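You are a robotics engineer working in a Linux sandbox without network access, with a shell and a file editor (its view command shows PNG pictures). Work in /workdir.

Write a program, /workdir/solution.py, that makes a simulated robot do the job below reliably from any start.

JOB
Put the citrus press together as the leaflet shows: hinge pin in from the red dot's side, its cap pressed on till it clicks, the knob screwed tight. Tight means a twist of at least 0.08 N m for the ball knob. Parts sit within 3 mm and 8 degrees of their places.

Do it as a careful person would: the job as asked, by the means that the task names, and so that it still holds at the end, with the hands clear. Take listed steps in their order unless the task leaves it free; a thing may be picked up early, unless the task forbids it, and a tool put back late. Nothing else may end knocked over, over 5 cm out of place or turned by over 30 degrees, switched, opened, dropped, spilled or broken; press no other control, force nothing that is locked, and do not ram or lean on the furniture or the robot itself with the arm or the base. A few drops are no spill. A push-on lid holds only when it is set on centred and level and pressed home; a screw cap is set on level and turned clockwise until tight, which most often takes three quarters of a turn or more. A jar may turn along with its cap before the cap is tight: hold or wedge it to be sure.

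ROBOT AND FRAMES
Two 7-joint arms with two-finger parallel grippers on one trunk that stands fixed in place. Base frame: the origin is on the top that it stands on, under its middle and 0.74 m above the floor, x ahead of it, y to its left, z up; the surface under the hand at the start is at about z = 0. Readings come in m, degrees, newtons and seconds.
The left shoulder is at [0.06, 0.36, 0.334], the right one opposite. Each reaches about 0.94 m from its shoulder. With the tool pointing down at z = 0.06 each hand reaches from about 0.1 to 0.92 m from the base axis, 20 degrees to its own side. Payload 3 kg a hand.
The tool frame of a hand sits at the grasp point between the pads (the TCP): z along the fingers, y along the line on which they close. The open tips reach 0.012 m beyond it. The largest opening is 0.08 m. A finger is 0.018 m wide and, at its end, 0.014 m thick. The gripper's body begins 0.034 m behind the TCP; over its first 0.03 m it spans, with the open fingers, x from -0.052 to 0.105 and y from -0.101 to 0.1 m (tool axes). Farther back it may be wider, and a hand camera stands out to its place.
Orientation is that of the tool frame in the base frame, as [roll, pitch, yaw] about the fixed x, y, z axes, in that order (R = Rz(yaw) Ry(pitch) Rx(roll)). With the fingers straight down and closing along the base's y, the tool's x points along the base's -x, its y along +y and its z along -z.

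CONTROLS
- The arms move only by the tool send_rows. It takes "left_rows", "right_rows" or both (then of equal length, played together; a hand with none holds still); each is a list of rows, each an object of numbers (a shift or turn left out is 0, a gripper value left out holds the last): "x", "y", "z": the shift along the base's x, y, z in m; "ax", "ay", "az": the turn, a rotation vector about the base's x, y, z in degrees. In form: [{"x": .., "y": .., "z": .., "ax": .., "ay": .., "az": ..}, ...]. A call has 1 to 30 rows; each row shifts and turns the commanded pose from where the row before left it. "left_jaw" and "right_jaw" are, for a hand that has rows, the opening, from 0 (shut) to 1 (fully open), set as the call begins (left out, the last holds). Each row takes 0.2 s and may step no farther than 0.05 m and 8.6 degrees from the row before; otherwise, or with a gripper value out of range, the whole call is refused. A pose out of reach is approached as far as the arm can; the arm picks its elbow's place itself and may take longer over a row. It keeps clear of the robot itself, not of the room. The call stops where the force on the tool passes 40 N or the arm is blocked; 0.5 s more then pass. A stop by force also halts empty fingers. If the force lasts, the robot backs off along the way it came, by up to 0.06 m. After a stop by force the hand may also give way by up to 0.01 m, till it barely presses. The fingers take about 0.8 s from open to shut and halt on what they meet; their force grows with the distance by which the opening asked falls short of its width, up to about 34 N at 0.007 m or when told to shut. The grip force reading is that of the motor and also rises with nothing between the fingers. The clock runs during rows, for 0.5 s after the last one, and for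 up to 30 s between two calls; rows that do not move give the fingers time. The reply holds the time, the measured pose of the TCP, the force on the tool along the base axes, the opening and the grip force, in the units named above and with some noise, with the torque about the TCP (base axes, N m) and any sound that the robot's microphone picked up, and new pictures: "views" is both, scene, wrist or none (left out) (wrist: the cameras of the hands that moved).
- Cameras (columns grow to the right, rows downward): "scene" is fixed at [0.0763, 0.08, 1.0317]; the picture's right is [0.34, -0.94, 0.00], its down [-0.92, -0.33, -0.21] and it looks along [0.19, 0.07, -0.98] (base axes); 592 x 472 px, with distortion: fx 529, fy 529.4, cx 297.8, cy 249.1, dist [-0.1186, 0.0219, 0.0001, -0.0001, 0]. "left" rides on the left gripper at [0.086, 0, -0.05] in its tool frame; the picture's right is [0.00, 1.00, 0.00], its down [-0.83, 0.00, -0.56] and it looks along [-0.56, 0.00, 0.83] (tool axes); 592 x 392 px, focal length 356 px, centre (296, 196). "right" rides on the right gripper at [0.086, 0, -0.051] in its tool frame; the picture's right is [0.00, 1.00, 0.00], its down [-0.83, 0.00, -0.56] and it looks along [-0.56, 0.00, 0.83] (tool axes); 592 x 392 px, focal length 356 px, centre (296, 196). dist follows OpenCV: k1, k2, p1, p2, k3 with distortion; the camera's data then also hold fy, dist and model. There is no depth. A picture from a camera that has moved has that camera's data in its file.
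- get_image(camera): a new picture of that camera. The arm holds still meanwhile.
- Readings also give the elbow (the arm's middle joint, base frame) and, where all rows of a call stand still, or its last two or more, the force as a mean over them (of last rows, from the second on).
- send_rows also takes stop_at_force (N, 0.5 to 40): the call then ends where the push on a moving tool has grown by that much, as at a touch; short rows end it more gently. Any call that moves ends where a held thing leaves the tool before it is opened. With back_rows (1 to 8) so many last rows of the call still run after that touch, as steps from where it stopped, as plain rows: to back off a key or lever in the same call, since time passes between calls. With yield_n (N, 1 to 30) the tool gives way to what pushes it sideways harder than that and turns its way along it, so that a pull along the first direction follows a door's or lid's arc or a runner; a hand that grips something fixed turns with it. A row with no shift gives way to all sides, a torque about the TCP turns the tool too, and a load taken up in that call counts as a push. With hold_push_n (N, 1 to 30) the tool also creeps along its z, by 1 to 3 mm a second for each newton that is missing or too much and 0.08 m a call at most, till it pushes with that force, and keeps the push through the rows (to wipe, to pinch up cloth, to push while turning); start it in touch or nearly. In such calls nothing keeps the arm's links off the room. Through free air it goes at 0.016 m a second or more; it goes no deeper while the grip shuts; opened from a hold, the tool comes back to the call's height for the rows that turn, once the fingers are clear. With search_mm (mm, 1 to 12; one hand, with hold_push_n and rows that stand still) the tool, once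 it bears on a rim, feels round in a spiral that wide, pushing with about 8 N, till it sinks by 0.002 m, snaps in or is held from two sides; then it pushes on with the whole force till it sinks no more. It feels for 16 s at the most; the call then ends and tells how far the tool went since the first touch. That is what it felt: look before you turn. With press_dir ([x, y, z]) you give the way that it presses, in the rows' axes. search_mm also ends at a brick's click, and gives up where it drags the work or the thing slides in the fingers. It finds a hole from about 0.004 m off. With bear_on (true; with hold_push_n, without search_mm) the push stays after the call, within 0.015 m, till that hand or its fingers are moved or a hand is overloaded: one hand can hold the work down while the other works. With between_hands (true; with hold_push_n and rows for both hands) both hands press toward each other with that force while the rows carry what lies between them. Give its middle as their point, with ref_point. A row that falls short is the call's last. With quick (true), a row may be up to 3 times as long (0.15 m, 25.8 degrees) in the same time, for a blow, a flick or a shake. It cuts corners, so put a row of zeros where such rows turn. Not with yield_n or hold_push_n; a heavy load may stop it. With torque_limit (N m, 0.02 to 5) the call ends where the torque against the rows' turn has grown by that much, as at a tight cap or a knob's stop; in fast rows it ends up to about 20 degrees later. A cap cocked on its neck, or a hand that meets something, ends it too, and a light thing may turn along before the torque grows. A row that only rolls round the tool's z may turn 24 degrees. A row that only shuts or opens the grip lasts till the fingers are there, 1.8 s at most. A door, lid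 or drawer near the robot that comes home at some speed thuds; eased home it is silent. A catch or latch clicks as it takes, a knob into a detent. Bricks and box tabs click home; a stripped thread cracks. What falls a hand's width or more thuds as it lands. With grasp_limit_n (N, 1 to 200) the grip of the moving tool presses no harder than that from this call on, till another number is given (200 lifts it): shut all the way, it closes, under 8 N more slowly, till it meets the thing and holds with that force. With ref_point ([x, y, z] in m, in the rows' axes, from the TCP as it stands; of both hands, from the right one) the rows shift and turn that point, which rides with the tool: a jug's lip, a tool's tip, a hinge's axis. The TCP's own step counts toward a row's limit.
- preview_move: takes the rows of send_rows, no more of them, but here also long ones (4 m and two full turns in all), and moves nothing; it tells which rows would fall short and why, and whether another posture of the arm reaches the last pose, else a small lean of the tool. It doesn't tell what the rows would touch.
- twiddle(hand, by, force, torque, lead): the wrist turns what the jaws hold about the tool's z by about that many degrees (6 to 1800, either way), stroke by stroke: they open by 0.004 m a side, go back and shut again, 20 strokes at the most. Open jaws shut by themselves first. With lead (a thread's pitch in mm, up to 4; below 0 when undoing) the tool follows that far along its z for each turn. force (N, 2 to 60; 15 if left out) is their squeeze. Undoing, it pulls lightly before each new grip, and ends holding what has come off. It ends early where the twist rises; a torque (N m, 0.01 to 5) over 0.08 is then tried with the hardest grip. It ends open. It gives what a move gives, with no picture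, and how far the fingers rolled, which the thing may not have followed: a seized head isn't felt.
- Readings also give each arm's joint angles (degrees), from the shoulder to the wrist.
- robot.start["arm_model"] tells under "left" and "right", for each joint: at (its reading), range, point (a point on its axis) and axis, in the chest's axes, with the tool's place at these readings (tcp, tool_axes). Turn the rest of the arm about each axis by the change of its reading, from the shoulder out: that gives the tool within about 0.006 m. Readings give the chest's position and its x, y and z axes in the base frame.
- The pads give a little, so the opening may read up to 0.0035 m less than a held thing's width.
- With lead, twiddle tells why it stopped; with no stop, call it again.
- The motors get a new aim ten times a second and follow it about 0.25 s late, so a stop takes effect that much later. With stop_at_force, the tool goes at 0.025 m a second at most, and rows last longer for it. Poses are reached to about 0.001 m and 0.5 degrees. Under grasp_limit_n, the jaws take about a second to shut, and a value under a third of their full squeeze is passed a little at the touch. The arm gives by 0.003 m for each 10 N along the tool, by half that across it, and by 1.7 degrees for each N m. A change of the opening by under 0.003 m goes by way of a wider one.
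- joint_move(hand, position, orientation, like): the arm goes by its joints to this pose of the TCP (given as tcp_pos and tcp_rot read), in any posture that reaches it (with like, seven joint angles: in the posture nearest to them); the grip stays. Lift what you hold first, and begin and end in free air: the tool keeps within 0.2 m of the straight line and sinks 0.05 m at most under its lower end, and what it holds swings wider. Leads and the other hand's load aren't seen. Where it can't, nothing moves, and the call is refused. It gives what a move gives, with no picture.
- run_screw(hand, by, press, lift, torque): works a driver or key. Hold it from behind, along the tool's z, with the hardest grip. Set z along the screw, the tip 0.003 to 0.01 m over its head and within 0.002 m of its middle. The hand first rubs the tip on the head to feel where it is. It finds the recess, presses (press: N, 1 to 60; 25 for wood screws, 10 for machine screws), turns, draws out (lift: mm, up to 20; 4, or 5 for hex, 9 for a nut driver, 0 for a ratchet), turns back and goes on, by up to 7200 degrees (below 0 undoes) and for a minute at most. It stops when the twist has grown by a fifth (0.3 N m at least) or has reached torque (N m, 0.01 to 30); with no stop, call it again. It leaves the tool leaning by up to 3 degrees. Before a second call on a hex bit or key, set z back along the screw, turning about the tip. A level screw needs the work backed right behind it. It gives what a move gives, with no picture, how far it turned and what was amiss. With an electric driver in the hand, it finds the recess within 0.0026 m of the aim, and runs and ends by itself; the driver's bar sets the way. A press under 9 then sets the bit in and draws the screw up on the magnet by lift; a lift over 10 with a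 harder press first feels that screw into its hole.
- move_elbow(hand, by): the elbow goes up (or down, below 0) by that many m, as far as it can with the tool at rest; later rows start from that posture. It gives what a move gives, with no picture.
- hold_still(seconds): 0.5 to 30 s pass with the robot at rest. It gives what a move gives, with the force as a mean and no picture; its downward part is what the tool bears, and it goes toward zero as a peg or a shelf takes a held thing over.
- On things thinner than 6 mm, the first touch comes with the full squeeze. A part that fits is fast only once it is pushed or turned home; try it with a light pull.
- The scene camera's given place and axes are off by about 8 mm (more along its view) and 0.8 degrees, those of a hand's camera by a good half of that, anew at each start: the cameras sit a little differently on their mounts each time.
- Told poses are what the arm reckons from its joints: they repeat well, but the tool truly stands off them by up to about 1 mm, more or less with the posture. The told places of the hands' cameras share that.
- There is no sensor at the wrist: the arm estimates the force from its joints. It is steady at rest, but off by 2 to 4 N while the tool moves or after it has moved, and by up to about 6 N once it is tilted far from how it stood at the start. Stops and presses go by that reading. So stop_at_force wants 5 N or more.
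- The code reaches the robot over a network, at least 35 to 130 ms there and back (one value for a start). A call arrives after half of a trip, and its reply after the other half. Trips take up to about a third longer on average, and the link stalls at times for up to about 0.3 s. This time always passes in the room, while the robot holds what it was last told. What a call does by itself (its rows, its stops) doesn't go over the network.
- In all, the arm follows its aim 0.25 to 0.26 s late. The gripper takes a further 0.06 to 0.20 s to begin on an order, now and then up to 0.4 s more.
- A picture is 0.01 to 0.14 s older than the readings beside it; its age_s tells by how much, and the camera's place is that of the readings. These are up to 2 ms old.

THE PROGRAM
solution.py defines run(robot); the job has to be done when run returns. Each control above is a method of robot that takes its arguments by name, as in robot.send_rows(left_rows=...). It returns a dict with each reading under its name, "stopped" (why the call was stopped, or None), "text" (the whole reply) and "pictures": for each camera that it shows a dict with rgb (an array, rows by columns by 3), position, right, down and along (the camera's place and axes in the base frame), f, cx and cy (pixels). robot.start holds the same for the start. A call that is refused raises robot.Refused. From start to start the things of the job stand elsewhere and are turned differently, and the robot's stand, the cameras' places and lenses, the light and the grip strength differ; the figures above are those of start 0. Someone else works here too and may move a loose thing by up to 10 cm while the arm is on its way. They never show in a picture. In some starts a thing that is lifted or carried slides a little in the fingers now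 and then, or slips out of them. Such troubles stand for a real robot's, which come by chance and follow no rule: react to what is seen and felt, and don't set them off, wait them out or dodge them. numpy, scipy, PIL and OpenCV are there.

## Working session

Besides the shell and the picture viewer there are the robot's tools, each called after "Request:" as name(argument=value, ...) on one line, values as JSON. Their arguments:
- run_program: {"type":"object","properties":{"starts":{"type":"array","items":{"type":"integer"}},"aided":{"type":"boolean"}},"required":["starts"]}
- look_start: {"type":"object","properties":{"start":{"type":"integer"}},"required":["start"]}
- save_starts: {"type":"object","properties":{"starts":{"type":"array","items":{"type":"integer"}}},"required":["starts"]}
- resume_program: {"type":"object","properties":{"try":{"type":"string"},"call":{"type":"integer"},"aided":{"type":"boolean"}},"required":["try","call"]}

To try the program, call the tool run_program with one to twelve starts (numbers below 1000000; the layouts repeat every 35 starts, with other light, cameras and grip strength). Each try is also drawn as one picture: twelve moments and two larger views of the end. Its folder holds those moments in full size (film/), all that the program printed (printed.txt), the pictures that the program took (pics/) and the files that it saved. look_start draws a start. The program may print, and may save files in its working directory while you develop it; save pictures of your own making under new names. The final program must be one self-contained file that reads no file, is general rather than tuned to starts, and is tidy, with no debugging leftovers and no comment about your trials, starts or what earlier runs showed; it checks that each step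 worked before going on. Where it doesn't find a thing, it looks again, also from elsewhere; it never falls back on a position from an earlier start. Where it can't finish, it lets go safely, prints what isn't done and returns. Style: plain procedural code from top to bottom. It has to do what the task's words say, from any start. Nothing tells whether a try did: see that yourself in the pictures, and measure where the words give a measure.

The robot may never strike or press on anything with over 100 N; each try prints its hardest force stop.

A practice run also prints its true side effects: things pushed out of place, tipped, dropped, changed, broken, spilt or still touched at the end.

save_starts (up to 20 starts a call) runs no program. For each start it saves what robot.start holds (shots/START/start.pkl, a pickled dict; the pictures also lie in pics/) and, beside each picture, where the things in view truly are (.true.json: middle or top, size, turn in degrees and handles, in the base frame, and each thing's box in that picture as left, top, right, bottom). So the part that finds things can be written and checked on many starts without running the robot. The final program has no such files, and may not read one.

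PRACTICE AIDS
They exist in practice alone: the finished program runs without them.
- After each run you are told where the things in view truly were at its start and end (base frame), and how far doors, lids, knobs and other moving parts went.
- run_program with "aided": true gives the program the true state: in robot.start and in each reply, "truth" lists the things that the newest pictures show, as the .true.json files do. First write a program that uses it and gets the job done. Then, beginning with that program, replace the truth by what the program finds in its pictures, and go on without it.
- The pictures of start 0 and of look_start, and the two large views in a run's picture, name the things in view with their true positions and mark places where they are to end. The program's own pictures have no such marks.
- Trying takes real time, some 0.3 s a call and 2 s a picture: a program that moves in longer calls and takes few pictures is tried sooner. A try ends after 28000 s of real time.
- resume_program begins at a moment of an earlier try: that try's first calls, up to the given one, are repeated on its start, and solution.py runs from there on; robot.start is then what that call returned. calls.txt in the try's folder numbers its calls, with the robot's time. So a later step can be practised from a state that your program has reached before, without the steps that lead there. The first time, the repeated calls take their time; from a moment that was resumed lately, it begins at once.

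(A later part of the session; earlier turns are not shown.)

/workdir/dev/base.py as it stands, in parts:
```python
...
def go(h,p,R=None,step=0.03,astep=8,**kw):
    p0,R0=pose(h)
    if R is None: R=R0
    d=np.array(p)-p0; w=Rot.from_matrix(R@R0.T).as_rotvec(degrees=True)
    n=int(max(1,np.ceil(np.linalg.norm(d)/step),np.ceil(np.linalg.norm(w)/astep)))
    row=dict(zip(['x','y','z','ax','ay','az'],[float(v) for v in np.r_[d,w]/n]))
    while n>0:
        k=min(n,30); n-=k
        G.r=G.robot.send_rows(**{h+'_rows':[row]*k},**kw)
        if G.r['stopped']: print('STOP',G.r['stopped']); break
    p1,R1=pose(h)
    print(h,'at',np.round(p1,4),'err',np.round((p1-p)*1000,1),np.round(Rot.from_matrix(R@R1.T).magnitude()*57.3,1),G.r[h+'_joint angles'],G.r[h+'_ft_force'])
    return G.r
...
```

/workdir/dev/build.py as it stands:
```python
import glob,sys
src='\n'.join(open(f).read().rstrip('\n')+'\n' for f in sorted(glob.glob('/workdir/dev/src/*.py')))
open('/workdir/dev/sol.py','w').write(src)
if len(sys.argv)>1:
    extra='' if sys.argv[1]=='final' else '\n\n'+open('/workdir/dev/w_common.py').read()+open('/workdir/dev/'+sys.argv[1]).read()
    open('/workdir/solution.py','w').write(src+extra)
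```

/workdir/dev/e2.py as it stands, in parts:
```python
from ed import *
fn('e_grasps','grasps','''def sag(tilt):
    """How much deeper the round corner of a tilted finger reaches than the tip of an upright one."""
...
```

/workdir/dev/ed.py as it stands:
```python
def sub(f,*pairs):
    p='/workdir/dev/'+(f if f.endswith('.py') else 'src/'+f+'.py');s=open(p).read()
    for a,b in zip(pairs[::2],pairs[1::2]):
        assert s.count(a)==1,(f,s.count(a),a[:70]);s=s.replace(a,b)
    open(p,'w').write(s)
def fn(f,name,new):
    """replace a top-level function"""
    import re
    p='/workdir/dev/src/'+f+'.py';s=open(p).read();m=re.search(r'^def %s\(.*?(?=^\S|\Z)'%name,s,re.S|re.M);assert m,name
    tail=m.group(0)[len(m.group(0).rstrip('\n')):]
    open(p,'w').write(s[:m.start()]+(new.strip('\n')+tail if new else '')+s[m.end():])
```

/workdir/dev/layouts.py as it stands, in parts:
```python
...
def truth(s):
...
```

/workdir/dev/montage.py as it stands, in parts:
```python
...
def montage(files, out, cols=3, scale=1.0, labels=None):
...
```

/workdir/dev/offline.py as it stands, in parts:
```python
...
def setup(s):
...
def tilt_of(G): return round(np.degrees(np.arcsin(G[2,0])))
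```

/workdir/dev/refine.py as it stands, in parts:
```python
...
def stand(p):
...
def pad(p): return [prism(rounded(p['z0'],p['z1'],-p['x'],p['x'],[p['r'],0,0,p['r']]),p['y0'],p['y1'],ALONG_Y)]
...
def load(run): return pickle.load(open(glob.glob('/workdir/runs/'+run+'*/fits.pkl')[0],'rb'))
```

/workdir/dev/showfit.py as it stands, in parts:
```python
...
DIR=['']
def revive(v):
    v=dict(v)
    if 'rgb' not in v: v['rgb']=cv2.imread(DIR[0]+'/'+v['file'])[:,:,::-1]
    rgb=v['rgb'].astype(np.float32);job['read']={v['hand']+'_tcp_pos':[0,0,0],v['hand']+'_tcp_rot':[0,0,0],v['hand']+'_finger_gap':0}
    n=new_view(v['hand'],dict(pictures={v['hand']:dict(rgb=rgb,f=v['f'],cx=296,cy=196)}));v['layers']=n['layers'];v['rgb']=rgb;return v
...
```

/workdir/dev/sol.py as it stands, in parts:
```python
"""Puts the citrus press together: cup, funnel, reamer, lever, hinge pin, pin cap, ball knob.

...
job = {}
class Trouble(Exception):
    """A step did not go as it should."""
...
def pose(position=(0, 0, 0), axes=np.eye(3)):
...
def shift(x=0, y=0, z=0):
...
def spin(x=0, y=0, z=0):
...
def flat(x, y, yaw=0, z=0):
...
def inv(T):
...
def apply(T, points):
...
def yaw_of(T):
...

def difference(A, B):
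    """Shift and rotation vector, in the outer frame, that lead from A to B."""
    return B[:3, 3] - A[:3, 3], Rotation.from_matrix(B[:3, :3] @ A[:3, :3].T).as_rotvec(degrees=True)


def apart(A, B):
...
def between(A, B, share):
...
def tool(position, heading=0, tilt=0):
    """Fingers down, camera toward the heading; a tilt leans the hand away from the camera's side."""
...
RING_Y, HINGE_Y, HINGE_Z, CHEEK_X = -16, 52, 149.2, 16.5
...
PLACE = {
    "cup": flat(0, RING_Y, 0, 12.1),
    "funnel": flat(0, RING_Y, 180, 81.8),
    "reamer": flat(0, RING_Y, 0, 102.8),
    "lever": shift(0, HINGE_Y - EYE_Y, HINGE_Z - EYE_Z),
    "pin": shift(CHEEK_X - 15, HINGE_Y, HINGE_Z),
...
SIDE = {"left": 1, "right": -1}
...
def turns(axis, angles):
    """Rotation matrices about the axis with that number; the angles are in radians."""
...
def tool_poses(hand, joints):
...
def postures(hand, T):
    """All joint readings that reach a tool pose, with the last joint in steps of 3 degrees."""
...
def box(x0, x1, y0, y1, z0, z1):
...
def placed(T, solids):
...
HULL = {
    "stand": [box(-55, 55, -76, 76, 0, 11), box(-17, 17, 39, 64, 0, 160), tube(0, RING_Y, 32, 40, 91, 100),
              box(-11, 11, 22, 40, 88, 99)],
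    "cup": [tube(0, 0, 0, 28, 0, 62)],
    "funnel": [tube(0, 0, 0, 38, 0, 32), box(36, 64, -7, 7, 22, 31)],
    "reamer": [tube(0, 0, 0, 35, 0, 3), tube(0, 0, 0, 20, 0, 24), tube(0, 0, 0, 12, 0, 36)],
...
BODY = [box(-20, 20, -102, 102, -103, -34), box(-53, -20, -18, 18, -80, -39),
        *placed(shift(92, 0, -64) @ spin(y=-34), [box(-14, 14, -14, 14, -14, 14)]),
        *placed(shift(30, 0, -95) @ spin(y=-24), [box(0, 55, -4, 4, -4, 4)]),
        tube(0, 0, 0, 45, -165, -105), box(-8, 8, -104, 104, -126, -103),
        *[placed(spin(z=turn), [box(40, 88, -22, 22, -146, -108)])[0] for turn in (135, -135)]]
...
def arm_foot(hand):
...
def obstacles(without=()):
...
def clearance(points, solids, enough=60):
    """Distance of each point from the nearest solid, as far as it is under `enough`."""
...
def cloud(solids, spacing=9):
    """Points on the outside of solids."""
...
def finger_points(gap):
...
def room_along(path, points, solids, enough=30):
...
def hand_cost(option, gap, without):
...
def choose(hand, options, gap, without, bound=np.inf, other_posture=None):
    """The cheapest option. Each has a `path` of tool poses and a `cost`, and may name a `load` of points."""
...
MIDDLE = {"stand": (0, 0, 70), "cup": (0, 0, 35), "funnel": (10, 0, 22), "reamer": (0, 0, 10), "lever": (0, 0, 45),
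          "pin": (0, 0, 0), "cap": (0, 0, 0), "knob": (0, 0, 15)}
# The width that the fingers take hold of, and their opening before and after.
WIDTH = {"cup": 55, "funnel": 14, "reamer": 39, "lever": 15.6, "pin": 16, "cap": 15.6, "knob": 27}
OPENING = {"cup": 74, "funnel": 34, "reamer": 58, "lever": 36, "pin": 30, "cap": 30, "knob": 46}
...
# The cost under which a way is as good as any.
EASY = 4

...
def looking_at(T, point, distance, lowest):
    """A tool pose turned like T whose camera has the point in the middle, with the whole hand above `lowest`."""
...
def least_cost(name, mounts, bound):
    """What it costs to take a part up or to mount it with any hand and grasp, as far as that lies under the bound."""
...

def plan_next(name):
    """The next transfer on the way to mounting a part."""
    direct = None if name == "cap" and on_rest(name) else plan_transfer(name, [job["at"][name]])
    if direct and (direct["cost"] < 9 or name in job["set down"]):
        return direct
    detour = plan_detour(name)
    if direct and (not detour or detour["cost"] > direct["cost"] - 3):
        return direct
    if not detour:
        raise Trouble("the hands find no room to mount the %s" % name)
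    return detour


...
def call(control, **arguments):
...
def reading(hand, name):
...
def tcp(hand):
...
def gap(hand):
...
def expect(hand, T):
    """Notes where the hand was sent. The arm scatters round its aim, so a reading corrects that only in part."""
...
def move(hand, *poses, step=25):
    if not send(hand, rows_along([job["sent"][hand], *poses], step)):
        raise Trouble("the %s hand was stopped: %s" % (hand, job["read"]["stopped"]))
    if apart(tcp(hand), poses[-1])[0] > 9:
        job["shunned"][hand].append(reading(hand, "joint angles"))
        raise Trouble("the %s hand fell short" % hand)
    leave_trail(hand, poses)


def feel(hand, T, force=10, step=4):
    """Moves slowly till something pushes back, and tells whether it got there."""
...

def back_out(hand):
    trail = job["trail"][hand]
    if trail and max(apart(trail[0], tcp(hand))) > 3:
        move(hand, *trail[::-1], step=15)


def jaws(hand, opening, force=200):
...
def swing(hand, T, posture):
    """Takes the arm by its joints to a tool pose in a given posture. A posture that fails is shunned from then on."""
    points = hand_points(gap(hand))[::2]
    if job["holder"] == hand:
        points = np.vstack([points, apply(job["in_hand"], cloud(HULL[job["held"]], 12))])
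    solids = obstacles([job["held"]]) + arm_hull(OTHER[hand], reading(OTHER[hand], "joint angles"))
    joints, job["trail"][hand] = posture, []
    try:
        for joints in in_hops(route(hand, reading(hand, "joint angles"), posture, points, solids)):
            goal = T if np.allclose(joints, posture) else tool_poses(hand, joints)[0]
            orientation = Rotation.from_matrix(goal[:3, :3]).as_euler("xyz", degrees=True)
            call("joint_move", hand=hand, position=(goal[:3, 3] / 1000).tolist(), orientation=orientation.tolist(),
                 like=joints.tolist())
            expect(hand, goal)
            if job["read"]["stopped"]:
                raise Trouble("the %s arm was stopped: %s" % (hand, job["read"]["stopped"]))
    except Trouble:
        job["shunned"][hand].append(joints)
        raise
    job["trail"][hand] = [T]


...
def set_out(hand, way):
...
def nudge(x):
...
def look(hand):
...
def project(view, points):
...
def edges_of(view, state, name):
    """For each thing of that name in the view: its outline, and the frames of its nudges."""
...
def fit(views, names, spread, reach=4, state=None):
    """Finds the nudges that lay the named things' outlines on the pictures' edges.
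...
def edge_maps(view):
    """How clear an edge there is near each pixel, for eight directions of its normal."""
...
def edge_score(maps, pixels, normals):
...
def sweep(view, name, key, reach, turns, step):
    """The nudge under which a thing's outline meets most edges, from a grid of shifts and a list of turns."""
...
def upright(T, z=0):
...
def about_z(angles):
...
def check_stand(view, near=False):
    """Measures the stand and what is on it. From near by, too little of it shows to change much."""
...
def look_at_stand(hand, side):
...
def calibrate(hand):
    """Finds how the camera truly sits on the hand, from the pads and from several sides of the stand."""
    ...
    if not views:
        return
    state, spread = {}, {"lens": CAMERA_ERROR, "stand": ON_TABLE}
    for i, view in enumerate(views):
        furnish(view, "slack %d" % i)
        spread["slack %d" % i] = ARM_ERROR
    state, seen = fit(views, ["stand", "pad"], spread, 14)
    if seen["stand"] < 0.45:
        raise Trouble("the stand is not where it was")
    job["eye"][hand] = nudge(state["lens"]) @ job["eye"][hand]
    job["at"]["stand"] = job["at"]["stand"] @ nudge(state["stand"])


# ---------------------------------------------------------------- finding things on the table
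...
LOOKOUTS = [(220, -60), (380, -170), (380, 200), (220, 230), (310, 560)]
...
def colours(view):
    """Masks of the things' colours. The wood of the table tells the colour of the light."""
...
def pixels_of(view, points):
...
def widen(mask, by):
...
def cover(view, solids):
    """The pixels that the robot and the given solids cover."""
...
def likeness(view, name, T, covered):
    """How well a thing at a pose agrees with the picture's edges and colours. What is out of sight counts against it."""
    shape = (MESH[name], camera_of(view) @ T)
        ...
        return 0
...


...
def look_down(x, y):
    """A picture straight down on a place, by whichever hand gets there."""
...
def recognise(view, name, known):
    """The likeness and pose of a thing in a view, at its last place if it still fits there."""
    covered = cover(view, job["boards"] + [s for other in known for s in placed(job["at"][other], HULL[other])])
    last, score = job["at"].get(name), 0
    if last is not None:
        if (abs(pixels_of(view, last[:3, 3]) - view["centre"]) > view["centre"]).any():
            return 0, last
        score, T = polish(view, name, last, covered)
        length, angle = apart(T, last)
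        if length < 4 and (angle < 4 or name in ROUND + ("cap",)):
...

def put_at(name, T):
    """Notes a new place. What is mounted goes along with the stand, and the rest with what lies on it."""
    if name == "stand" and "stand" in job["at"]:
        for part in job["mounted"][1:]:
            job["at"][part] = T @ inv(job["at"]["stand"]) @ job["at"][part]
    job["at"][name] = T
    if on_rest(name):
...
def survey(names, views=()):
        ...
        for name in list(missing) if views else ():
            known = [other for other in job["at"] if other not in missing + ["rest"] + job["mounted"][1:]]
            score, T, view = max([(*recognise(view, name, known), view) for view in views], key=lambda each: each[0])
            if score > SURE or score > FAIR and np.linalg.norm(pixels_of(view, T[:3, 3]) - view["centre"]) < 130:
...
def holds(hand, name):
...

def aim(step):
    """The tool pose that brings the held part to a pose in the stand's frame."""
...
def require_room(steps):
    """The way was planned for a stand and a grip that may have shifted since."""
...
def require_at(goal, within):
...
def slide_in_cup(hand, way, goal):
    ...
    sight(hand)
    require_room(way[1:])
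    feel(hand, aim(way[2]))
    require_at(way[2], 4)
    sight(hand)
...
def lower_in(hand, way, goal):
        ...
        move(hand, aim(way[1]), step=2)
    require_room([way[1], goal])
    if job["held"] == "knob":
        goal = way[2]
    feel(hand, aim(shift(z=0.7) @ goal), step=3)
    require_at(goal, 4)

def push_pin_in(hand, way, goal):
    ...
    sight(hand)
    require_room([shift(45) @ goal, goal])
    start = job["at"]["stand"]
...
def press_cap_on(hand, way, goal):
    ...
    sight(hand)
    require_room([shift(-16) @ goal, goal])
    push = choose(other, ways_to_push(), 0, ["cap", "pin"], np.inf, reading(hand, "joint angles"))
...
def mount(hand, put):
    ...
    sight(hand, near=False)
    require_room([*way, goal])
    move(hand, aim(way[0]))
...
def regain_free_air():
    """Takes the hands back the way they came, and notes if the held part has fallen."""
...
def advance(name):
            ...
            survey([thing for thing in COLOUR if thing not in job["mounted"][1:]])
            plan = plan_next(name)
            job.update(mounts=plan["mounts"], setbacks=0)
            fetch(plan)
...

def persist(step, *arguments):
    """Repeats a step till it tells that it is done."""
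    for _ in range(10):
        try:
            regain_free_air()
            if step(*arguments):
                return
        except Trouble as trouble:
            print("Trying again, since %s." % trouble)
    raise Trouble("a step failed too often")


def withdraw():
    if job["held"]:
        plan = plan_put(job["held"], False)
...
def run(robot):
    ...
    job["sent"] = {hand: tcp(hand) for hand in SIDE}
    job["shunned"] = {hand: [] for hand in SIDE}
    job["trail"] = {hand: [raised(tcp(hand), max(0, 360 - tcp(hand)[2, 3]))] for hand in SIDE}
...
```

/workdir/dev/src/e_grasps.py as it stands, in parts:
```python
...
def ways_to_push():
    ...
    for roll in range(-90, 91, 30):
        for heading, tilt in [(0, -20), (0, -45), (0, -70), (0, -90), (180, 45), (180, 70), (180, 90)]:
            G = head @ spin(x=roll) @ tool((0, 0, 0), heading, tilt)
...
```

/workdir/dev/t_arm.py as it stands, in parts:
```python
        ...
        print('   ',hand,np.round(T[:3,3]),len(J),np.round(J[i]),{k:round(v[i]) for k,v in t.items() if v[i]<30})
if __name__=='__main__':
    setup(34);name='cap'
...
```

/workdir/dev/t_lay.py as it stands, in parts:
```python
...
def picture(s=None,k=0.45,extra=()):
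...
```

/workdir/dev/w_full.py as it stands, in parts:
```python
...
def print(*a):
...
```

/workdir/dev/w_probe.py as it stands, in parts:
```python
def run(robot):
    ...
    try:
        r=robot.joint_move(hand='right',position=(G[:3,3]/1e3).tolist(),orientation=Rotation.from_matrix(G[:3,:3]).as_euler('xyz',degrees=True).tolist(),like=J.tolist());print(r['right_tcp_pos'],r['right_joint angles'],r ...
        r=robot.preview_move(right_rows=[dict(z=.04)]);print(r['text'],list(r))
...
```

```bash
cd /workdir/dev; cat > e3.py <<'EOF'
from ed import *
sub('e_grasps','EASY = 4','EASY = 6','''def plan_next(name):''','''def difficulty(names, bound):
    worst = 0
    for name in names:
        for mounts in (False, True):
            worst = max(worst, least_cost(name, mounts, bound)) if worst < bound else bound
    return worst


def move_stand(T):
    """What is mounted goes along with the stand."""
    step = T @ inv(job["at"]["stand"])
    job["at"].update({name: step @ job["at"][name] for name in job["mounted"]})


def stand_places():
    """Poses to which the stand has a free way over the table: roomy ones before both arms first."""
    S = job["at"]["stand"]
    body = np.vstack([apply(inv(S) @ job["at"][name], cloud(HULL[name], 18)) for name in job["mounted"]])
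    solids = obstacles(job["mounted"])[1:] + arm_foot("left") + arm_foot("right")
    steps = np.array([(x, y, turn) for x in range(-150, 151, 30) for y in range(-210, 211, 30)
                      for turn in range(-90, 91, 30) if job["table"][0] + 110 < S[1, 3] + y < job["table"][1] - 110])
    goals = [shift(x, y) @ S @ spin(z=turn) for x, y, turn in steps]
    room = clearance(np.stack([apply(T, body) for T in goals]), solids, 50).min(1)
    off_middle = np.linalg.norm(S[:2, 3] + steps[:, :2] - (340, 90), axis=1)
    worth = np.where(room > 14, room - 0.2 * off_middle - 0.08 * np.linalg.norm(steps, axis=1), -999)
    least = min(14, room_along([S], body, solids) - 2)
    while worth.max() > -999:
        i = worth.argmax()
        worth[i] = -999
        if room_along([between(S, goals[i], share / 8) for share in range(9)], body, solids) > least:
            worth[np.linalg.norm((steps - steps[i]) * (1, 1, 1.7), axis=1) < 65] = -999
            yield goals[i]


def way_to_slide(goal):
    """The best hand and grasp to take the stand by its column and to slide it to a pose."""
    S, options = job["at"]["stand"], []
    for grasp, cost in [(tool((0, HINGE_Y, 137), 90), 0), (tool((0, HINGE_Y, 137), 270), 0),
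                        (tool((0, HINGE_Y, 110), 270, 60), 2)]:
        G = S @ grasp
        approach = [looking_at(G, apply(S, MIDDLE["stand"]), 230, 200), G @ shift(z=-55), G]
        slide = [between(S, goal, share / 4) @ grasp for share in range(1, 5)] + [goal @ grasp @ shift(z=-55)]
        squeeze = hand_cost(dict(path=approach), 60, []) + hand_cost(dict(path=slide), 60, job["mounted"])
        options.append(dict(cost=cost, hand_cost=squeeze, path=approach + slide, grasp=grasp, goal=goal))
    ways = filter(None, [choose(hand, options, 60, job["mounted"], 14) for hand in SIDE])
    return min(ways, key=lambda way: way["cost"], default=None)


def plan_slide(names):
    """A way to slide the stand to where the named parts are easier to mount, if it is hard where it stands."""
    S, best, bound = job["at"]["stand"], None, difficulty(names, 20) - 2.5
    ways = filter(None, map(way_to_slide, stand_places()))
    for _ in range(16):
        way = next(ways, None) if bound > EASY else None
        if not way:
            break
        move_stand(way["goal"])
        cost = difficulty(names, bound)
        move_stand(S)
        if cost < bound:
            best, bound = way, cost - 1
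    return best


def plan_next(name):''')
fn('g_fit','sweep','''def sweep(view, name, key, reach, turns, step, around=np.zeros(6)):
    """The nudge under which a thing's outline meets most edges, from a grid of shifts and a list of turns."""
    axes = [np.arange(-(r // step), r // step + 1) * step for r in reach]
    shifts = np.stack(np.meshgrid(*axes), -1).reshape(-1, 3)
    best, top = around, -1
    for turn in turns:
        edges = list(edges_of(view, {key: around + (0, 0, 0, *turn)}, name))
        if edges:
            points, normals = [np.vstack([edge[i] for edge in edges]) for i in (0, 1)]
            every = len(points) // 250 + 1
            moved = points[::every] + (shifts @ edges[0][2][key][:3, :3].T)[:, None]
            score = edge_score(edge_maps(view), project(view, moved), normals[::every]) * min(1, len(points) / 30)
            score *= 1 - 0.1 * np.linalg.norm(shifts, axis=1) / max(reach)
            if score.max() > top:
                best, top = around + (*shifts[score.argmax()], *turn), score.max()
    return {key: best}
''')
sub('h_see','''    state, seen = fit(views, ["stand", "pad"], spread, 14)
    if seen["stand"] < 0.45:''','''    state, seen = fit(views, ["stand", "pad"], spread, 14)
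    for view in views:
        start = state | sweep(view, "pad", "lens", (3.5, 3.5, 5), about_z([0]), 0.35, state["lens"])
        other, seen_other = fit(views, ["stand", "pad"], spread, 3, start)
        if sum(seen_other.values()) > sum(seen.values()):
            state, seen = other, seen_other
    if seen["stand"] < 0.45 or seen["pad"] < 0.4:''','''    state, spread = {}, {"lens"''','''    spread = {"lens"''')
sub('i_find','''    covered = cover(view, job["boards"] + [s for other in known for s in placed(job["at"][other], HULL[other])])
    last, score = job["at"].get(name), 0
    if last is not None:
        if (abs(pixels_of(view, last[:3, 3]) - view["centre"]) > view["centre"]).any():
            return 0, last
''','''    covered = cover(view, job["boards"] + [s for other in known for s in placed(job["at"][other], HULL[other])])
    last, score = job["at"].get(name), 0
    if last is not None:
        column, row = (pixels_of(view, apply(last, MIDDLE[name])) + 1).astype(int).clip(0, view["size"] + 1)
        if not np.pad(~widen(cover(view, []), 6), 1)[row, column]:
            return 0, last
''','''            known = [other for other in job["at"] if other not in missing + ["rest"] + job["mounted"][1:]]
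''','''            unsure = missing + ["rest"] + job["mounted"] * ("stand" in missing)
            known = [other for other in job["at"] if other not in unsure]
''','''    """Notes a new place. What is mounted goes along with the stand, and the rest with what lies on it."""
    if name == "stand" and "stand" in job["at"]:
        for part in job["mounted"][1:]:
            job["at"][part] = T @ inv(job["at"]["stand"]) @ job["at"][part]
''','''    """Notes a new place. The rest goes along with what lies on it."""
    if name == "stand" and "stand" in job["at"]:
        move_stand(T)
''','''"""How well a thing at a pose agrees with the picture's edges and colours. What is out of sight counts against it."""''','''"""How well a thing at a pose agrees with the picture's edges and colours. What is hidden counts against it."""''')
EOF
python3 e3.py; python3 build.py; cat > t_cal.py <<'EOF'
from showfit import *
import sol,glob
for s in sys.argv[1:]:
    DIR[0]='/workdir/runs/'+s;F=pickle.load(open(DIR[0]+'/fits.pkl','rb'))
    for views,names,spread,w,s0,(st,seen) in F[:4]:
        if 'pad' not in names or w!=14: continue
        views=[revive(v) for v in views];state=st;out=[]
        for view in views:
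            start = state | sweep(view, "pad", "lens", (3.5, 3.5, 5), about_z([0]), 0.35, state["lens"])
            other, so = fit(views, ["stand", "pad"], spread, 3, start);out.append('%.2f/%.2f'%tuple(so.values()))
            if sum(so.values()) > sum(seen.values()): state,seen=other,so
        print(s,out,np.round(state['lens']-st['lens'],2))
EOF
python3 t_cal.py 033_start{1,2,4,5,6,8,9,10,14}
```

```text
033_start1 ['0.63/0.60', '0.63/0.60', '0.63/0.60'] [0. 0. 0. 0. 0. 0.]
033_start1 ['0.65/0.63', '0.65/0.63', '0.65/0.63'] [-0. -0.  0. -0.  0. -0.]
033_start2 ['0.69/0.61', '0.69/0.61', '0.69/0.61'] [0. 0. 0. 0. 0. 0.]
033_start2 ['0.68/0.68', '0.68/0.68', '0.68/0.68'] [0. 0. 0. 0. 0. 0.]
033_start4 ['0.67/0.69', '0.67/0.69', '0.67/0.69'] [-0.  0. -0.  0.  0. -0.]
033_start4 ['0.36/0.70', '0.36/0.70'] [-0.44  0.31  0.8  -0.01  0.01 -0.04]
033_start4 ['0.70/0.73', '0.70/0.73', '0.70/0.73'] [ 0. -0.  0. -0. -0.  0.]
033_start4 ['0.74/0.75', '0.74/0.75'] [0. 0. 0. 0. 0. 0.]
033_start5 ['0.63/0.63', '0.63/0.63', '0.63/0.63'] [-0.  0. -0.  0.  0. -0.]
033_start5 ['0.66/0.71', '0.66/0.71', '0.66/0.71'] [-0.  0. -0.  0.  0. -0.]
033_start6 ['0.22/0.59', '0.22/0.59', '0.22/0.59'] [ 0.01  0.   -0.    0.   -0.    0.  ]
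033_start6 ['0.60/0.60', '0.60/0.60', '0.60/0.60'] [ 0.  0. -0.  0. -0.  0.]
033_start6 ['0.65/0.59', '0.65/0.59', '0.65/0.59'] [0. 0. 0. 0. 0. 0.]
033_start8 ['0.60/0.54', '0.60/0.54', '0.60/0.54'] [0. 0. 0. 0. 0. 0.]
033_start8 ['0.69/0.60', '0.69/0.60', '0.69/0.60'] [ 1.41  0.05  0.16  0.   -0.14  0.05]
033_start9 ['0.65/0.66', '0.65/0.66', '0.65/0.66'] [0. 0. 0. 0. 0. 0.]
033_start9 ['0.58/0.64', '0.58/0.64', '0.58/0.64'] [ 0.  0. -0.  0. -0. -0.]
033_start10 ['0.69/0.65', '0.69/0.65', '0.69/0.65'] [-0. -0. -0. -0. -0. -0.]
033_start10 ['0.64/0.57', '0.64/0.57', '0.64/0.57'] [-0.  0. -0.  0.  0. -0.]
033_start14 ['0.68/0.64', '0.68/0.64', '0.68/0.64'] [-0. -0.  0. -0.  0. -0.]
033_start14 ['0.59/0.66', '0.59/0.66', '0.59/0.66'] [0. 0. 0. 0. 0. 0.]
```

```bash
cd /workdir/dev; cat > e4.py <<'EOF'
from ed import *
sub('h_see','''    for view in views:
        start = state | sweep(view, "pad", "lens", (3.5, 3.5, 5), about_z([0]), 0.35, state["lens"])
        other, seen_other = fit(views, ["stand", "pad"], spread, 3, start)
        if sum(seen_other.values()) > sum(seen.values()):
            state, seen = other, seen_other
''','''    start = state | sweep(views[0], "pad", "lens", (3.5, 3.5, 5), about_z([0]), 0.35, state["lens"])
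    state, seen = fit(views, ["stand", "pad"], spread, 3, start)
''','''    state, seen = fit(views, ["stand", "pad"], spread, 14)''','''    state, _ = fit(views, ["stand", "pad"], spread, 14)''',
'''    job["at"]["stand"] = job["at"]["stand"] @ nudge(state["stand"])''','''    move_stand(job["at"]["stand"] @ nudge(state["stand"]))''')
fn('f_move','back_out','''def hop(hand, T, joints):
    orientation = Rotation.from_matrix(T[:3, :3]).as_euler("xyz", degrees=True)
    call("joint_move", hand=hand, position=(T[:3, 3] / 1000).tolist(), orientation=orientation.tolist(),
         like=joints.tolist())
    expect(hand, T)
    if job["read"]["stopped"]:
        raise Trouble("the %s arm was stopped: %s" % (hand, job["read"]["stopped"]))


def back_out(hand):
    """Takes the hand back the way it came: by rows, or else by the joints."""
    trail = job["trail"][hand]
    if trail and max(apart(trail[0], tcp(hand))) > 3:
        try:
            move(hand, *trail[::-1], step=15)
        except Trouble:
            if job["read"]["stopped"]:
                raise
            del trail[int(np.argmin([apart(T, tcp(hand))[0] for T in trail])) + 1:]
            while trail:
                hop(hand, trail.pop(), reading(hand, "joint angles"))
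''')
sub('f_move','''            goal = T if np.allclose(joints, posture) else tool_poses(hand, joints)[0]
            orientation = Rotation.from_matrix(goal[:3, :3]).as_euler("xyz", degrees=True)
            call("joint_move", hand=hand, position=(goal[:3, 3] / 1000).tolist(), orientation=orientation.tolist(),
                 like=joints.tolist())
            expect(hand, goal)
            if job["read"]["stopped"]:
                raise Trouble("the %s arm was stopped: %s" % (hand, job["read"]["stopped"]))
''','''            hop(hand, T if np.allclose(joints, posture) else tool_poses(hand, joints)[0], joints)
''','''    if apart(tcp(hand), poses[-1])[0] > 9:''','''    if "short by" in job["read"]["text"] and apart(tcp(hand), poses[-1])[0] > 3 or apart(tcp(hand), poses[-1])[0] > 9:''')
sub('j_steps','''    require_room([way[1], goal])
    if job["held"] == "knob":
        goal = way[2]
    feel(hand, aim(shift(z=0.7) @ goal), step=3)
    require_at(goal, 4)''','''    require_room(way[1:])
    feel(hand, aim(way[2]), step=3)
    require_at(way[2], 3.3)''','require_room([shift(45) @ goal, goal])','require_room(way[1:])','require_room([shift(-16) @ goal, goal])','require_room(way[1:])',
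'require_room([*way, goal])','require_room(way)','''def aim(step):''','''def slide_stand(way):
    hand, grasp = way["hand"], way["grasp"]
    set_out(hand, way)
    jaws(hand, 60)
    if check_stand(look(hand))["stand"] < 0.35:
        raise Trouble("the stand is not where it was")
    S = job["at"]["stand"]
    move(hand, S @ grasp @ shift(z=-55), S @ grasp @ shift(z=-38))
    if not feel(hand, S @ grasp):
        raise Trouble("the fingers met something over the column")
    try:
        jaws(hand, 0)
        for share in (0.25, 0.5, 0.75, 1):
            if not holds(hand, "stand"):
                raise Trouble("the fingers lost the column")
            move(hand, between(S, way["goal"], share) @ grasp, step=8)
    finally:
        jaws(hand, 60)
        move_stand(upright(tcp(hand) @ inv(grasp)))
        job["trail"][hand] = [tcp(hand) @ shift(z=-55)]


def aim(step):''')
sub('e_grasps','WIDTH = {"cup": 55,','WIDTH = {"stand": 34, "cup": 55,')
sub('z_run','''            plan = plan_next(name)
''','''            job["rounds"][name] += 1
            slide = job["rounds"][name] <= 4 and plan_slide([name] + ["cap", "knob"] * (name == "pin"))
            if slide:
                return slide_stand(slide)
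            plan = plan_next(name)
''','''    job["shunned"] =''','''    job["rounds"], job["chance"] = dict.fromkeys(PLACE, 0), np.random.default_rng(0)
    job["shunned"] =''')
fn('z_run','persist','''def persist(step, *arguments):
    """Repeats a step till it tells that it is done."""
    patience = 24
    while patience > 0:
        try:
            regain_free_air()
            if step(*arguments):
                return
            patience -= 1
        except Trouble as trouble:
            print("Trying again, since %s." % trouble)
            patience -= 2
    raise Trouble("a step failed too often")
''')
EOF
python3 e4.py; python3 build.py
cat > fake.py <<'EOF'
"""Kinematic stand-in for the robot: exercises planning and routing without vision."""
import sys,time,sol,offline,layouts
from sol import *
class Refused(Exception): pass
class Fake:
    Refused=Refused
    def __init__(s):
        s.J={'left':np.array([-9.7,-14,-0.4,131.8,-0.3,62.3,-9.9]),'right':np.array([36.7,1.9,4.6,111.9,-0.2,66.1,41.4])}
        s.T={h:tool_poses(h,s.J[h])[0] for h in SIDE};s.gap={h:80 for h in SIDE};s.hops=0;s.start=s.reply();s.odd=[]
    def reply(s,**k):
        r=dict(stopped=None,text='',heard='snap')
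        for h in SIDE:
            r[h+'_tcp_pos']=s.T[h][:3,3]/1e3;r[h+'_tcp_rot']=Rotation.from_matrix(s.T[h][:3,:3]).as_euler('xyz',degrees=True)
            r[h+'_joint angles']=s.J[h];r[h+'_finger_gap']=s.gap[h]/1e3;r[h+'_ft_force']=np.zeros(3)
        return r|k
    def joint_move(s,hand,position,orientation,like):
        s.J[hand]=np.array(like);s.T[hand]=pose(np.array(position)*1e3,Rotation.from_euler('xyz',orientation,degrees=True).as_matrix());s.hops+=1
        return s.reply()
    def send_rows(s,**k):
        for h in SIDE:
            moved=False
            for r in k.get(h+'_rows',[]):
                v=np.array(list(r.values()));T=s.T[h];s.T[h]=pose(T[:3,3]+v[:3]*1e3,spin(*v[3:])[:3,:3]@T[:3,:3])
                if v.any():
                    o=postures(h,s.T[h])
                    if len(o):
                        n=o[((o-s.J[h])**2).sum(1).argmin()]
                        if abs(n-s.J[h]).max()>30: s.odd.append('jump')
                        s.J[h]=n
                    else: s.odd.append('reach')
            if h+'_jaw' in k: s.gap[h]=max(k[h+'_jaw']*80,STATE['width'])
        return s.reply()
    def hold_still(s,seconds): return s.reply()
    def twiddle(s,**k): return s.reply(stopped='torque')
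STATE={'width':0};OUT=[]
def patch(name,before):
    f=getattr(sol,name)
    def g(*a): before(*a);return f(*a)
    setattr(sol,name,g)
def tag(p): return '%s%d'%(p['hand'][0],offline.tilt_of(p['grasp']))
patch('fetch',lambda p:(STATE.update(width=WIDTH[p['name']]-1),OUT.append('%s:%s/%.0f'%(p['name'][:3] if p['mounts'] else p['name'][:3].upper(),tag(p),p['cost']))))
patch('slide_stand',lambda w:(STATE.update(width=33),OUT.append('SLIDE%s%s'%(tag(w),np.round([*(w['goal']-job['at']['stand'])[:2,3],difference(job['at']['stand'],w['goal'])[1][2]]).astype(int).tolist()))))
sol.look=lambda hand:dict(hand=hand);sol.locate=lambda *a:1;sol.check_grip=lambda v:1
class Ones(dict):
    def __missing__(s,k): return 1
sol.check_stand=lambda *a:Ones();sol.press_together=lambda *a:job.update(heard='snap') or True
def survey(names,views=()):
    for n in ['stand',names[-1]]: look_down(np.clip(job['at'][n][0,3]+40,150,440),job['at'][n][1,3])
sol.survey=survey
def go(start,jiggle=0):
    def explore():
        keep=dict(job);offline.setup(start);truth=dict(job);job.clear();job.update(keep)
        job.update(at={},boards=[],clutter=[box(100,800,-900,900,0,280)])
        n=sum(len(look_down(*spot)) for spot in LOOKOUTS)
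        job.update({k:truth[k] for k in('at','boards','table')});job['clutter']=[box(100,800,-900,900,0,135)]
        if jiggle:
            rng=np.random.default_rng(jiggle*100+start)
            for _ in range(200):
                name=rng.choice(['stand','stand','cup','funnel','reamer','lever','knob']);a=rng.uniform(0,7);T=shift(*rng.uniform(50,100)*np.array([np.cos(a),np.sin(a)]))@job['at'][name]
                c=job['clutter'];job['clutter']=[];ok=T[0,3]>60 and clearance(apply(T,cloud(HULL[name])),obstacles([name])[1:]+arm_foot('left')).min()>12;job['clutter']=c
                if ok: job['at'][name]=T;OUT.append('(%s>%d,%d)'%(name,T[0,3],T[1,3]));break
        cal=[sum(len(look_at_stand(h,side)) for side in(90,180,270)) for h in sorted(SIDE,key=parked)]
        if n<5 or min(cal)<3: OUT.append('views %d %s'%(n,cal))
        job['clutter']=[];return True
    sol.explore=explore;sol.print=lambda t:OUT.append('['+t.replace('Trying again, since ','')+']') if 'together' not in t else None
    OUT.clear();r=Fake();t0=time.process_time();sol.run(r)
    print('%2d'%start,*OUT,'hops',r.hops,*set(r.odd),'%.0fs'%(time.process_time()-t0),flush=True)
if __name__=='__main__':
    for a in sys.argv[1:]: go(*map(int,a.split(':')))
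EOF
python3 -c "import layouts;print(layouts.STARTS)"; timeout 550 python3 fake.py 0 1 2 4 5 & timeout 550 python3 fake.py 7 9 12 14 34; wait
```

```text
[0, 1, 2, 3, 4, 5, 6, 7, 8, 9, 10, 11, 12, 14, 15, 16, 17, 18, 19, 20, 21, 22, 23, 24, 25, 26, 27, 28, 29, 30, 31, 32, 33, 34]
 0 SLIDEr0[-60, 30, -60] cup:l60/6 fun:r0/6 rea:l0/1 lev:l15/3 pin:l15/4 CAP:r0/4 cap:r15/4 kno:l0/1 hops 130 jump 35s
 1 CUP:l45/5 cup:l60/5 FUN:l15/4 fun:r0/4 rea:r0/1 lev:r30/5 pin:l0/3 CAP:r0/5 cap:l15/5 KNO:r30/1 kno:r0/1 hops 175 jump 58s
 7 [the hands find no room to mount the cup.] [the hands find no room to mount the cup.] [the hands find no room to mount the cup.] [the hands find no room to mount the cup.] [the hands find no room to mount the cup.] [the hands find no room to mount the cup.] [the hands find no room to mount the cup.] [the hands find no room to mount the cup.] [the hands find no room to mount the cup.] [the hands find no room to mount the cup.] [the hands find no room to mount the cup.] [the hands find no room to mount the cup.] [Giving up, since a step failed too often.] [Not done: mounting the cup, mounting the funnel, mounting the reamer, mounting the lever, mounting the pin, mounting the cap, mounting the knob.] hops 56 176s
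 9 cup:l60/5 fun:l15/5 rea:r0/1 LEV:r15/2 lev:r15/2 pin:l45/5 CAP:r0/4 cap:l15/4 kno:l0/3 hops 129 jump 30s
12 cup:l60/6 fun:r15/5 rea:r0/1 lev:r0/2 SLIDEr0[120, 30, -60] pin:r0/4 CAP:l0/6 cap:r30/6 kno:l0/1 hops 120 jump 95s
 2 SLIDEl0[0, 120, 30] cup:l60/6 fun:l30/4 rea:l0/3 lev:l0/7 SLIDEl0[-30, 0, -90] [the hands find no room to mount the pin.] [the hands find no room to mount the pin.] [the hands find no room to mount the pin.] [the hands find no room to mount the pin.] [the hands find no room to mount the pin.] [the hands find no room to mount the pin.] [the hands find no room to mount the pin.] [the hands find no room to mount the pin.] [the hands find no room to mount the pin.] [the hands find no room to mount the pin.] [the hands find no room to mount the pin.] [the hands find no room to mount the pin.] [Giving up, since a step failed too often.] [Not done: mounting the pin, mounting the cap, mounting the knob.] hops 117 jump 214s
14 CUP:l45/5 cup:l60/5 SLIDEr0[0, -30, 60] fun:r0/4 rea:r0/1 lev:r0/3 pin:l15/3 CAP:l0/4 cap:l0/4 kno:l0/1 hops 167 jump 19s
34 cup:l60/5 fun:l0/5 rea:l30/2 lev:l15/4 SLIDEl0[-90, -90, -30] pin:r0/4 CAP:l0/7 cap:l0/7 kno:l0/0 hops 148 jump 22s
 4 views 5 [3, 2] cup:l60/6 fun:l45/2 rea:r45/8 lev:l30/5 SLIDEl0[-30, 30, -60] pin:l0/4 CAP:r0/6 cap:l15/6 kno:l0/7 hops 135 jump 65s
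 5 [the hands find no room to mount the cup.] [the hands find no room to mount the cup.] [the hands find no room to mount the cup.] [the hands find no room to mount the cup.] [the hands find no room to mount the cup.] [the hands find no room to mount the cup.] [the hands find no room to mount the cup.] [the hands find no room to mount the cup.] [the hands find no room to mount the cup.] [the hands find no room to mount the cup.] [the hands find no room to mount the cup.] [the hands find no room to mount the cup.] [Giving up, since a step failed too often.] [Not done: mounting the cup, mounting the funnel, mounting the reamer, mounting the lever, mounting the pin, mounting the cap, mounting the knob.] hops 91 158s/workdir/dev/sol.py:1764: UserWarning: Gimbal lock detected. Setting third angle to zero since it is not possible to uniquely determine all angles.
  swing(other, push["path"][0], push["joints"])
/workdir/dev/sol.py:824: UserWarning: Gimbal lock detected. Setting third angle to zero since it is not possible to uniquely determine all angles.
  job["read"] = getattr(job["robot"], control)(**arguments)
```

```bash
cd /workdir/dev; sed -i 's/(0, -70), (0, -90), (180, 45), (180, 70), (180, 90)/(0, -70), (0, -87), (180, 45), (180, 70), (180, 87)/' src/e_grasps.py; python3 build.py; python3 - <<'EOF'
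from ed import *
sub('fake.py','''    sol.explore=explore;sol.print=lambda t:OUT.append('['+t.replace('Trying again, since ','')+']') if 'together' not in t else None
    OUT.clear();r=Fake();t0=time.process_time();sol.run(r)
''','''    def say(t):
        if 'together' in t: return
        OUT.append('['+t.replace('Trying again, since ','')+']')
        pickle.dump({k:v for k,v in job.items() if k!='robot'},open('st_%d_%d.pkl'%(start,jiggle),'wb'))
        if OUT.count(OUT[-1])>1 and 'room' in t or OUT.count(OUT[-1])>3: raise KeyboardInterrupt
    sol.explore=explore;sol.print=say
    OUT.clear();r=Fake();t0=time.process_time()
    try: sol.run(r)
    except KeyboardInterrupt: pass
''','import sys,time,','import sys,time,pickle,')
EOF
cat > t_st.py <<'EOF'
import sys,pickle
from t_why import *
from t_arm import explain
import t_lay
from montage import montage
def load(tag): job.clear();job.update(pickle.load(open(tag if '/' in tag else 'st_%s.pkl'%tag,'rb')))
if __name__=='__main__':
    ims=[]
    for tag in sys.argv[1:]:
        load(tag);name=[n for n in PLACE if n not in job['mounted']][0];ims.append(t_lay.picture(k=.5))
        print(tag,name,{n:(round(least_cost(n,False,30),1),round(least_cost(n,True,30),1)) for n in [name]+['cap','knob']*(name=='pin')},np.round(job['at']['stand'][:2,3]),round(yaw_of(job['at']['stand'])),np.round(job['at'][name][:3,3]))
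        P=list(stand_places());print('  places',len(P),'with a way',sum(bool(way_to_slide(g)) for g in P[:20]))
    montage(ims,'m1.png',3,1,sys.argv[1:])
EOF
timeout 550 python3 fake.py 7 5 & timeout 550 python3 fake.py 2; wait; python3 t_st.py 7_0 5_0 2_0
```

```text
 7 [the hands find no room to mount the cup.] [the hands find no room to mount the cup.] hops 32 54s
 5 [the hands find no room to mount the cup.] [the hands find no room to mount the cup.] hops 48 28s
 2 SLIDEl0[0, 120, 30] cup:l60/6 fun:l30/4 rea:l0/3 lev:l0/7 SLIDEl0[-30, 0, -90] [the hands find no room to mount the pin.] [the hands find no room to mount the pin.] hops 95 jump 125s
7_0 cup {'cup': (30, np.float64(3.2))} [370.  81.] -93 [186. 336.   0.]
  places 8 with a way 8
5_0 cup {'cup': (30, np.float64(3.1))} [159. 153.] 92 [ 24. 190.   0.]
  places 29 with a way 0
2_0 pin {'pin': (np.float64(4.7), 30), 'cap': (np.float64(3.5), 30), 'knob': (np.float64(8.1), np.float64(2.1))} [335. 540.] 173 [309. 218.  20.]
  places 47 with a way 0
```

View /workdir/dev/m1.png

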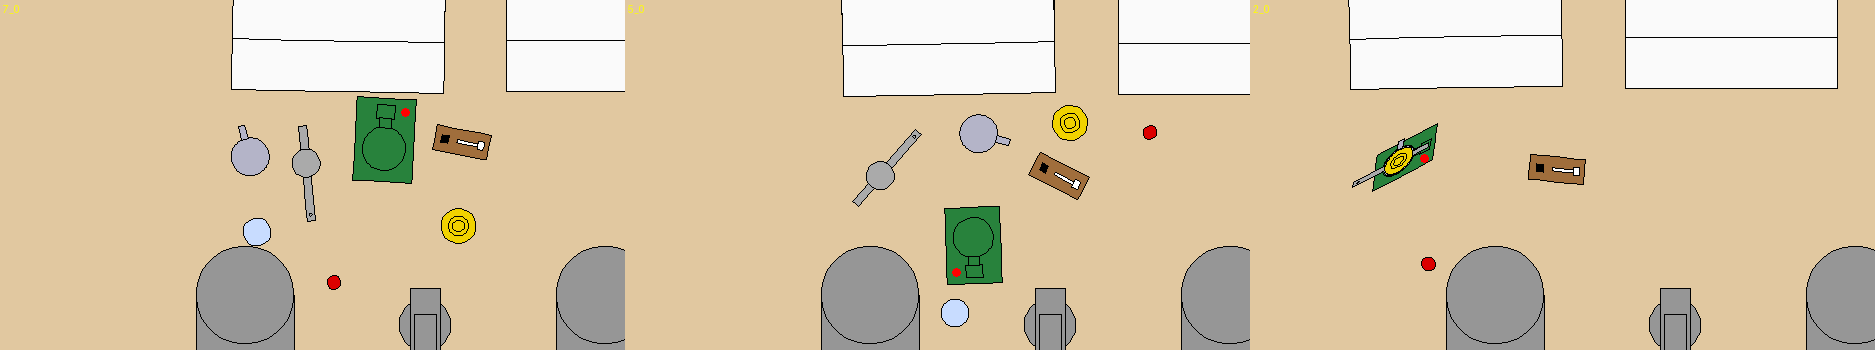

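```bash
cd /workdir/dev; python3 - <<'EOF'
from ed import *
fn('e_grasps','move_stand','''def move_stand(T):
    """What is mounted goes along with the stand."""
    step = upright(T) @ inv(upright(job["at"]["stand"]))
    job["at"].update({name: step @ job["at"][name] for name in job["mounted"]})
''')
fn('h_see','upright','')
sub('a_head','def difference(A, B):','''def upright(T):
    return flat(T[0, 3], T[1, 3], yaw_of(T))


def difference(A, B):''')
sub('j_steps','move_stand(upright(tcp(hand) @ inv(grasp)))','move_stand(tcp(hand) @ inv(grasp))')
EOF
python3 build.py; cat > t_near.py <<'EOF'
from sol import *
import pickle,glob,re
P=dict(body=cloud(BODY[:2],8),cam=cloud(BODY[2:4],6),wrist=cloud(BODY[4:],12))
for d in sorted(glob.glob('/workdir/runs/03[13]_start*')):
    F=pickle.load(open(d+'/fits.pkl','rb'));log=open(d+'/log.txt').read();short={int(m) for m in re.findall(r'#(\d+) [^\n]*short by',log)};seen=set()
    for f in F:
        v=f[0][0];n=int(v['file'][2:-4])
        if n in seen: continue
        seen.add(n);out=[]
        for who,y in (('other',-360*SIDE[v['hand']]),('own',360*SIDE[v['hand']])):
            r={k:(lambda q:(round(np.hypot(q[:,0]-60,q[:,1]-y).min()),round(q[np.hypot(q[:,0]-60,q[:,1]-y).argmin(),2])))(apply(v['tool'],p)) for k,p in (P|dict(fing=finger_points(v['gap']))).items()}
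            if min(x[0] for x in r.values())<118: print(d[-11:],n,v['hand'],who,r,'SHORT' if n-1 in short else '')
EOF
python3 t_near.py; grep -a "plan_next cup" ../runs/033_start7/log.txt
```

```text
  >> plan_next cup right mounts=False cost=6.4 tilt=45 cpu 3
  >> plan_next cup left mounts=True cost=6.4 tilt=60 cpu 1Traceback (most recent call last):
  File "/workdir/dev/t_near.py", line 7, in <module>
    v=f[0][0];n=int(v['file'][2:-4])
                    ~^^^^^^^^
KeyError: 'file'
```

```bash
cd /workdir/dev; sed -i 's/03\[13\]_start/033_start/' t_near.py; python3 t_near.py
```

```text
/033_start1 86 left own {'body': (135, 146), 'cam': (90, 207), 'wrist': (169, 213), 'fing': (110, 106)} 
/033_start1 92 left own {'body': (135, 147), 'cam': (90, 208), 'wrist': (170, 214), 'fing': (110, 107)} 
/033_start1 397 right other {'body': (115, 174), 'cam': (224, 196), 'wrist': (113, 199), 'fing': (182, 119)} 
033_start10 216 left own {'body': (121, 224), 'cam': (222, 219), 'wrist': (112, 262), 'fing': (180, 157)} 
033_start10 238 right other {'body': (122, 169), 'cam': (223, 165), 'wrist': (113, 208), 'fing': (176, 102)} 
033_start10 244 right other {'body': (122, 169), 'cam': (223, 164), 'wrist': (113, 208), 'fing': (181, 102)} 
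033_start11 55 right other {'body': (147, 146), 'cam': (104, 207), 'wrist': (183, 212), 'fing': (123, 105)} 
033_start11 61 right other {'body': (148, 147), 'cam': (104, 208), 'wrist': (183, 214), 'fing': (124, 106)} 
033_start14 51 right other {'body': (131, 147), 'cam': (115, 222), 'wrist': (172, 217), 'fing': (130, 102)} 
033_start14 53 right other {'body': (101, 149), 'cam': (102, 223), 'wrist': (146, 202), 'fing': (104, 103)} SHORT
/033_start2 67 left own {'body': (165, 148), 'cam': (105, 223), 'wrist': (182, 221), 'fing': (151, 102)} 
/033_start2 73 left own {'body': (164, 148), 'cam': (104, 223), 'wrist': (180, 221), 'fing': (150, 102)} 
/033_start4 275 right other {'body': (95, 118), 'cam': (143, 180), 'wrist': (146, 159), 'fing': (124, 78)} 
/033_start7 57 right other {'body': (132, 146), 'cam': (90, 207), 'wrist': (168, 214), 'fing': (107, 106)} 
/033_start7 63 right other {'body': (131, 146), 'cam': (90, 207), 'wrist': (167, 213), 'fing': (106, 106)} 
/033_start7 366 right other {'body': (128, 136), 'cam': (209, 188), 'wrist': (96, 205), 'fing': (162, 120)} 
/033_start7 368 right other {'body': (125, 112), 'cam': (206, 164), 'wrist': (92, 181), 'fing': (158, 96)} 
/033_start7 374 right other {'body': (124, 113), 'cam': (206, 165), 'wrist': (92, 182), 'fing': (160, 97)} 
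/033_start8 59 right other {'body': (131, 148), 'cam': (102, 223), 'wrist': (164, 219), 'fing': (123, 102)} 
/033_start8 65 right other {'body': (131, 147), 'cam': (102, 223), 'wrist': (164, 219), 'fing': (127, 102)} 
/033_start8 72 right other {'body': (100, 203), 'cam': (153, 278), 'wrist': (136, 257), 'fing': (138, 189)} 
```

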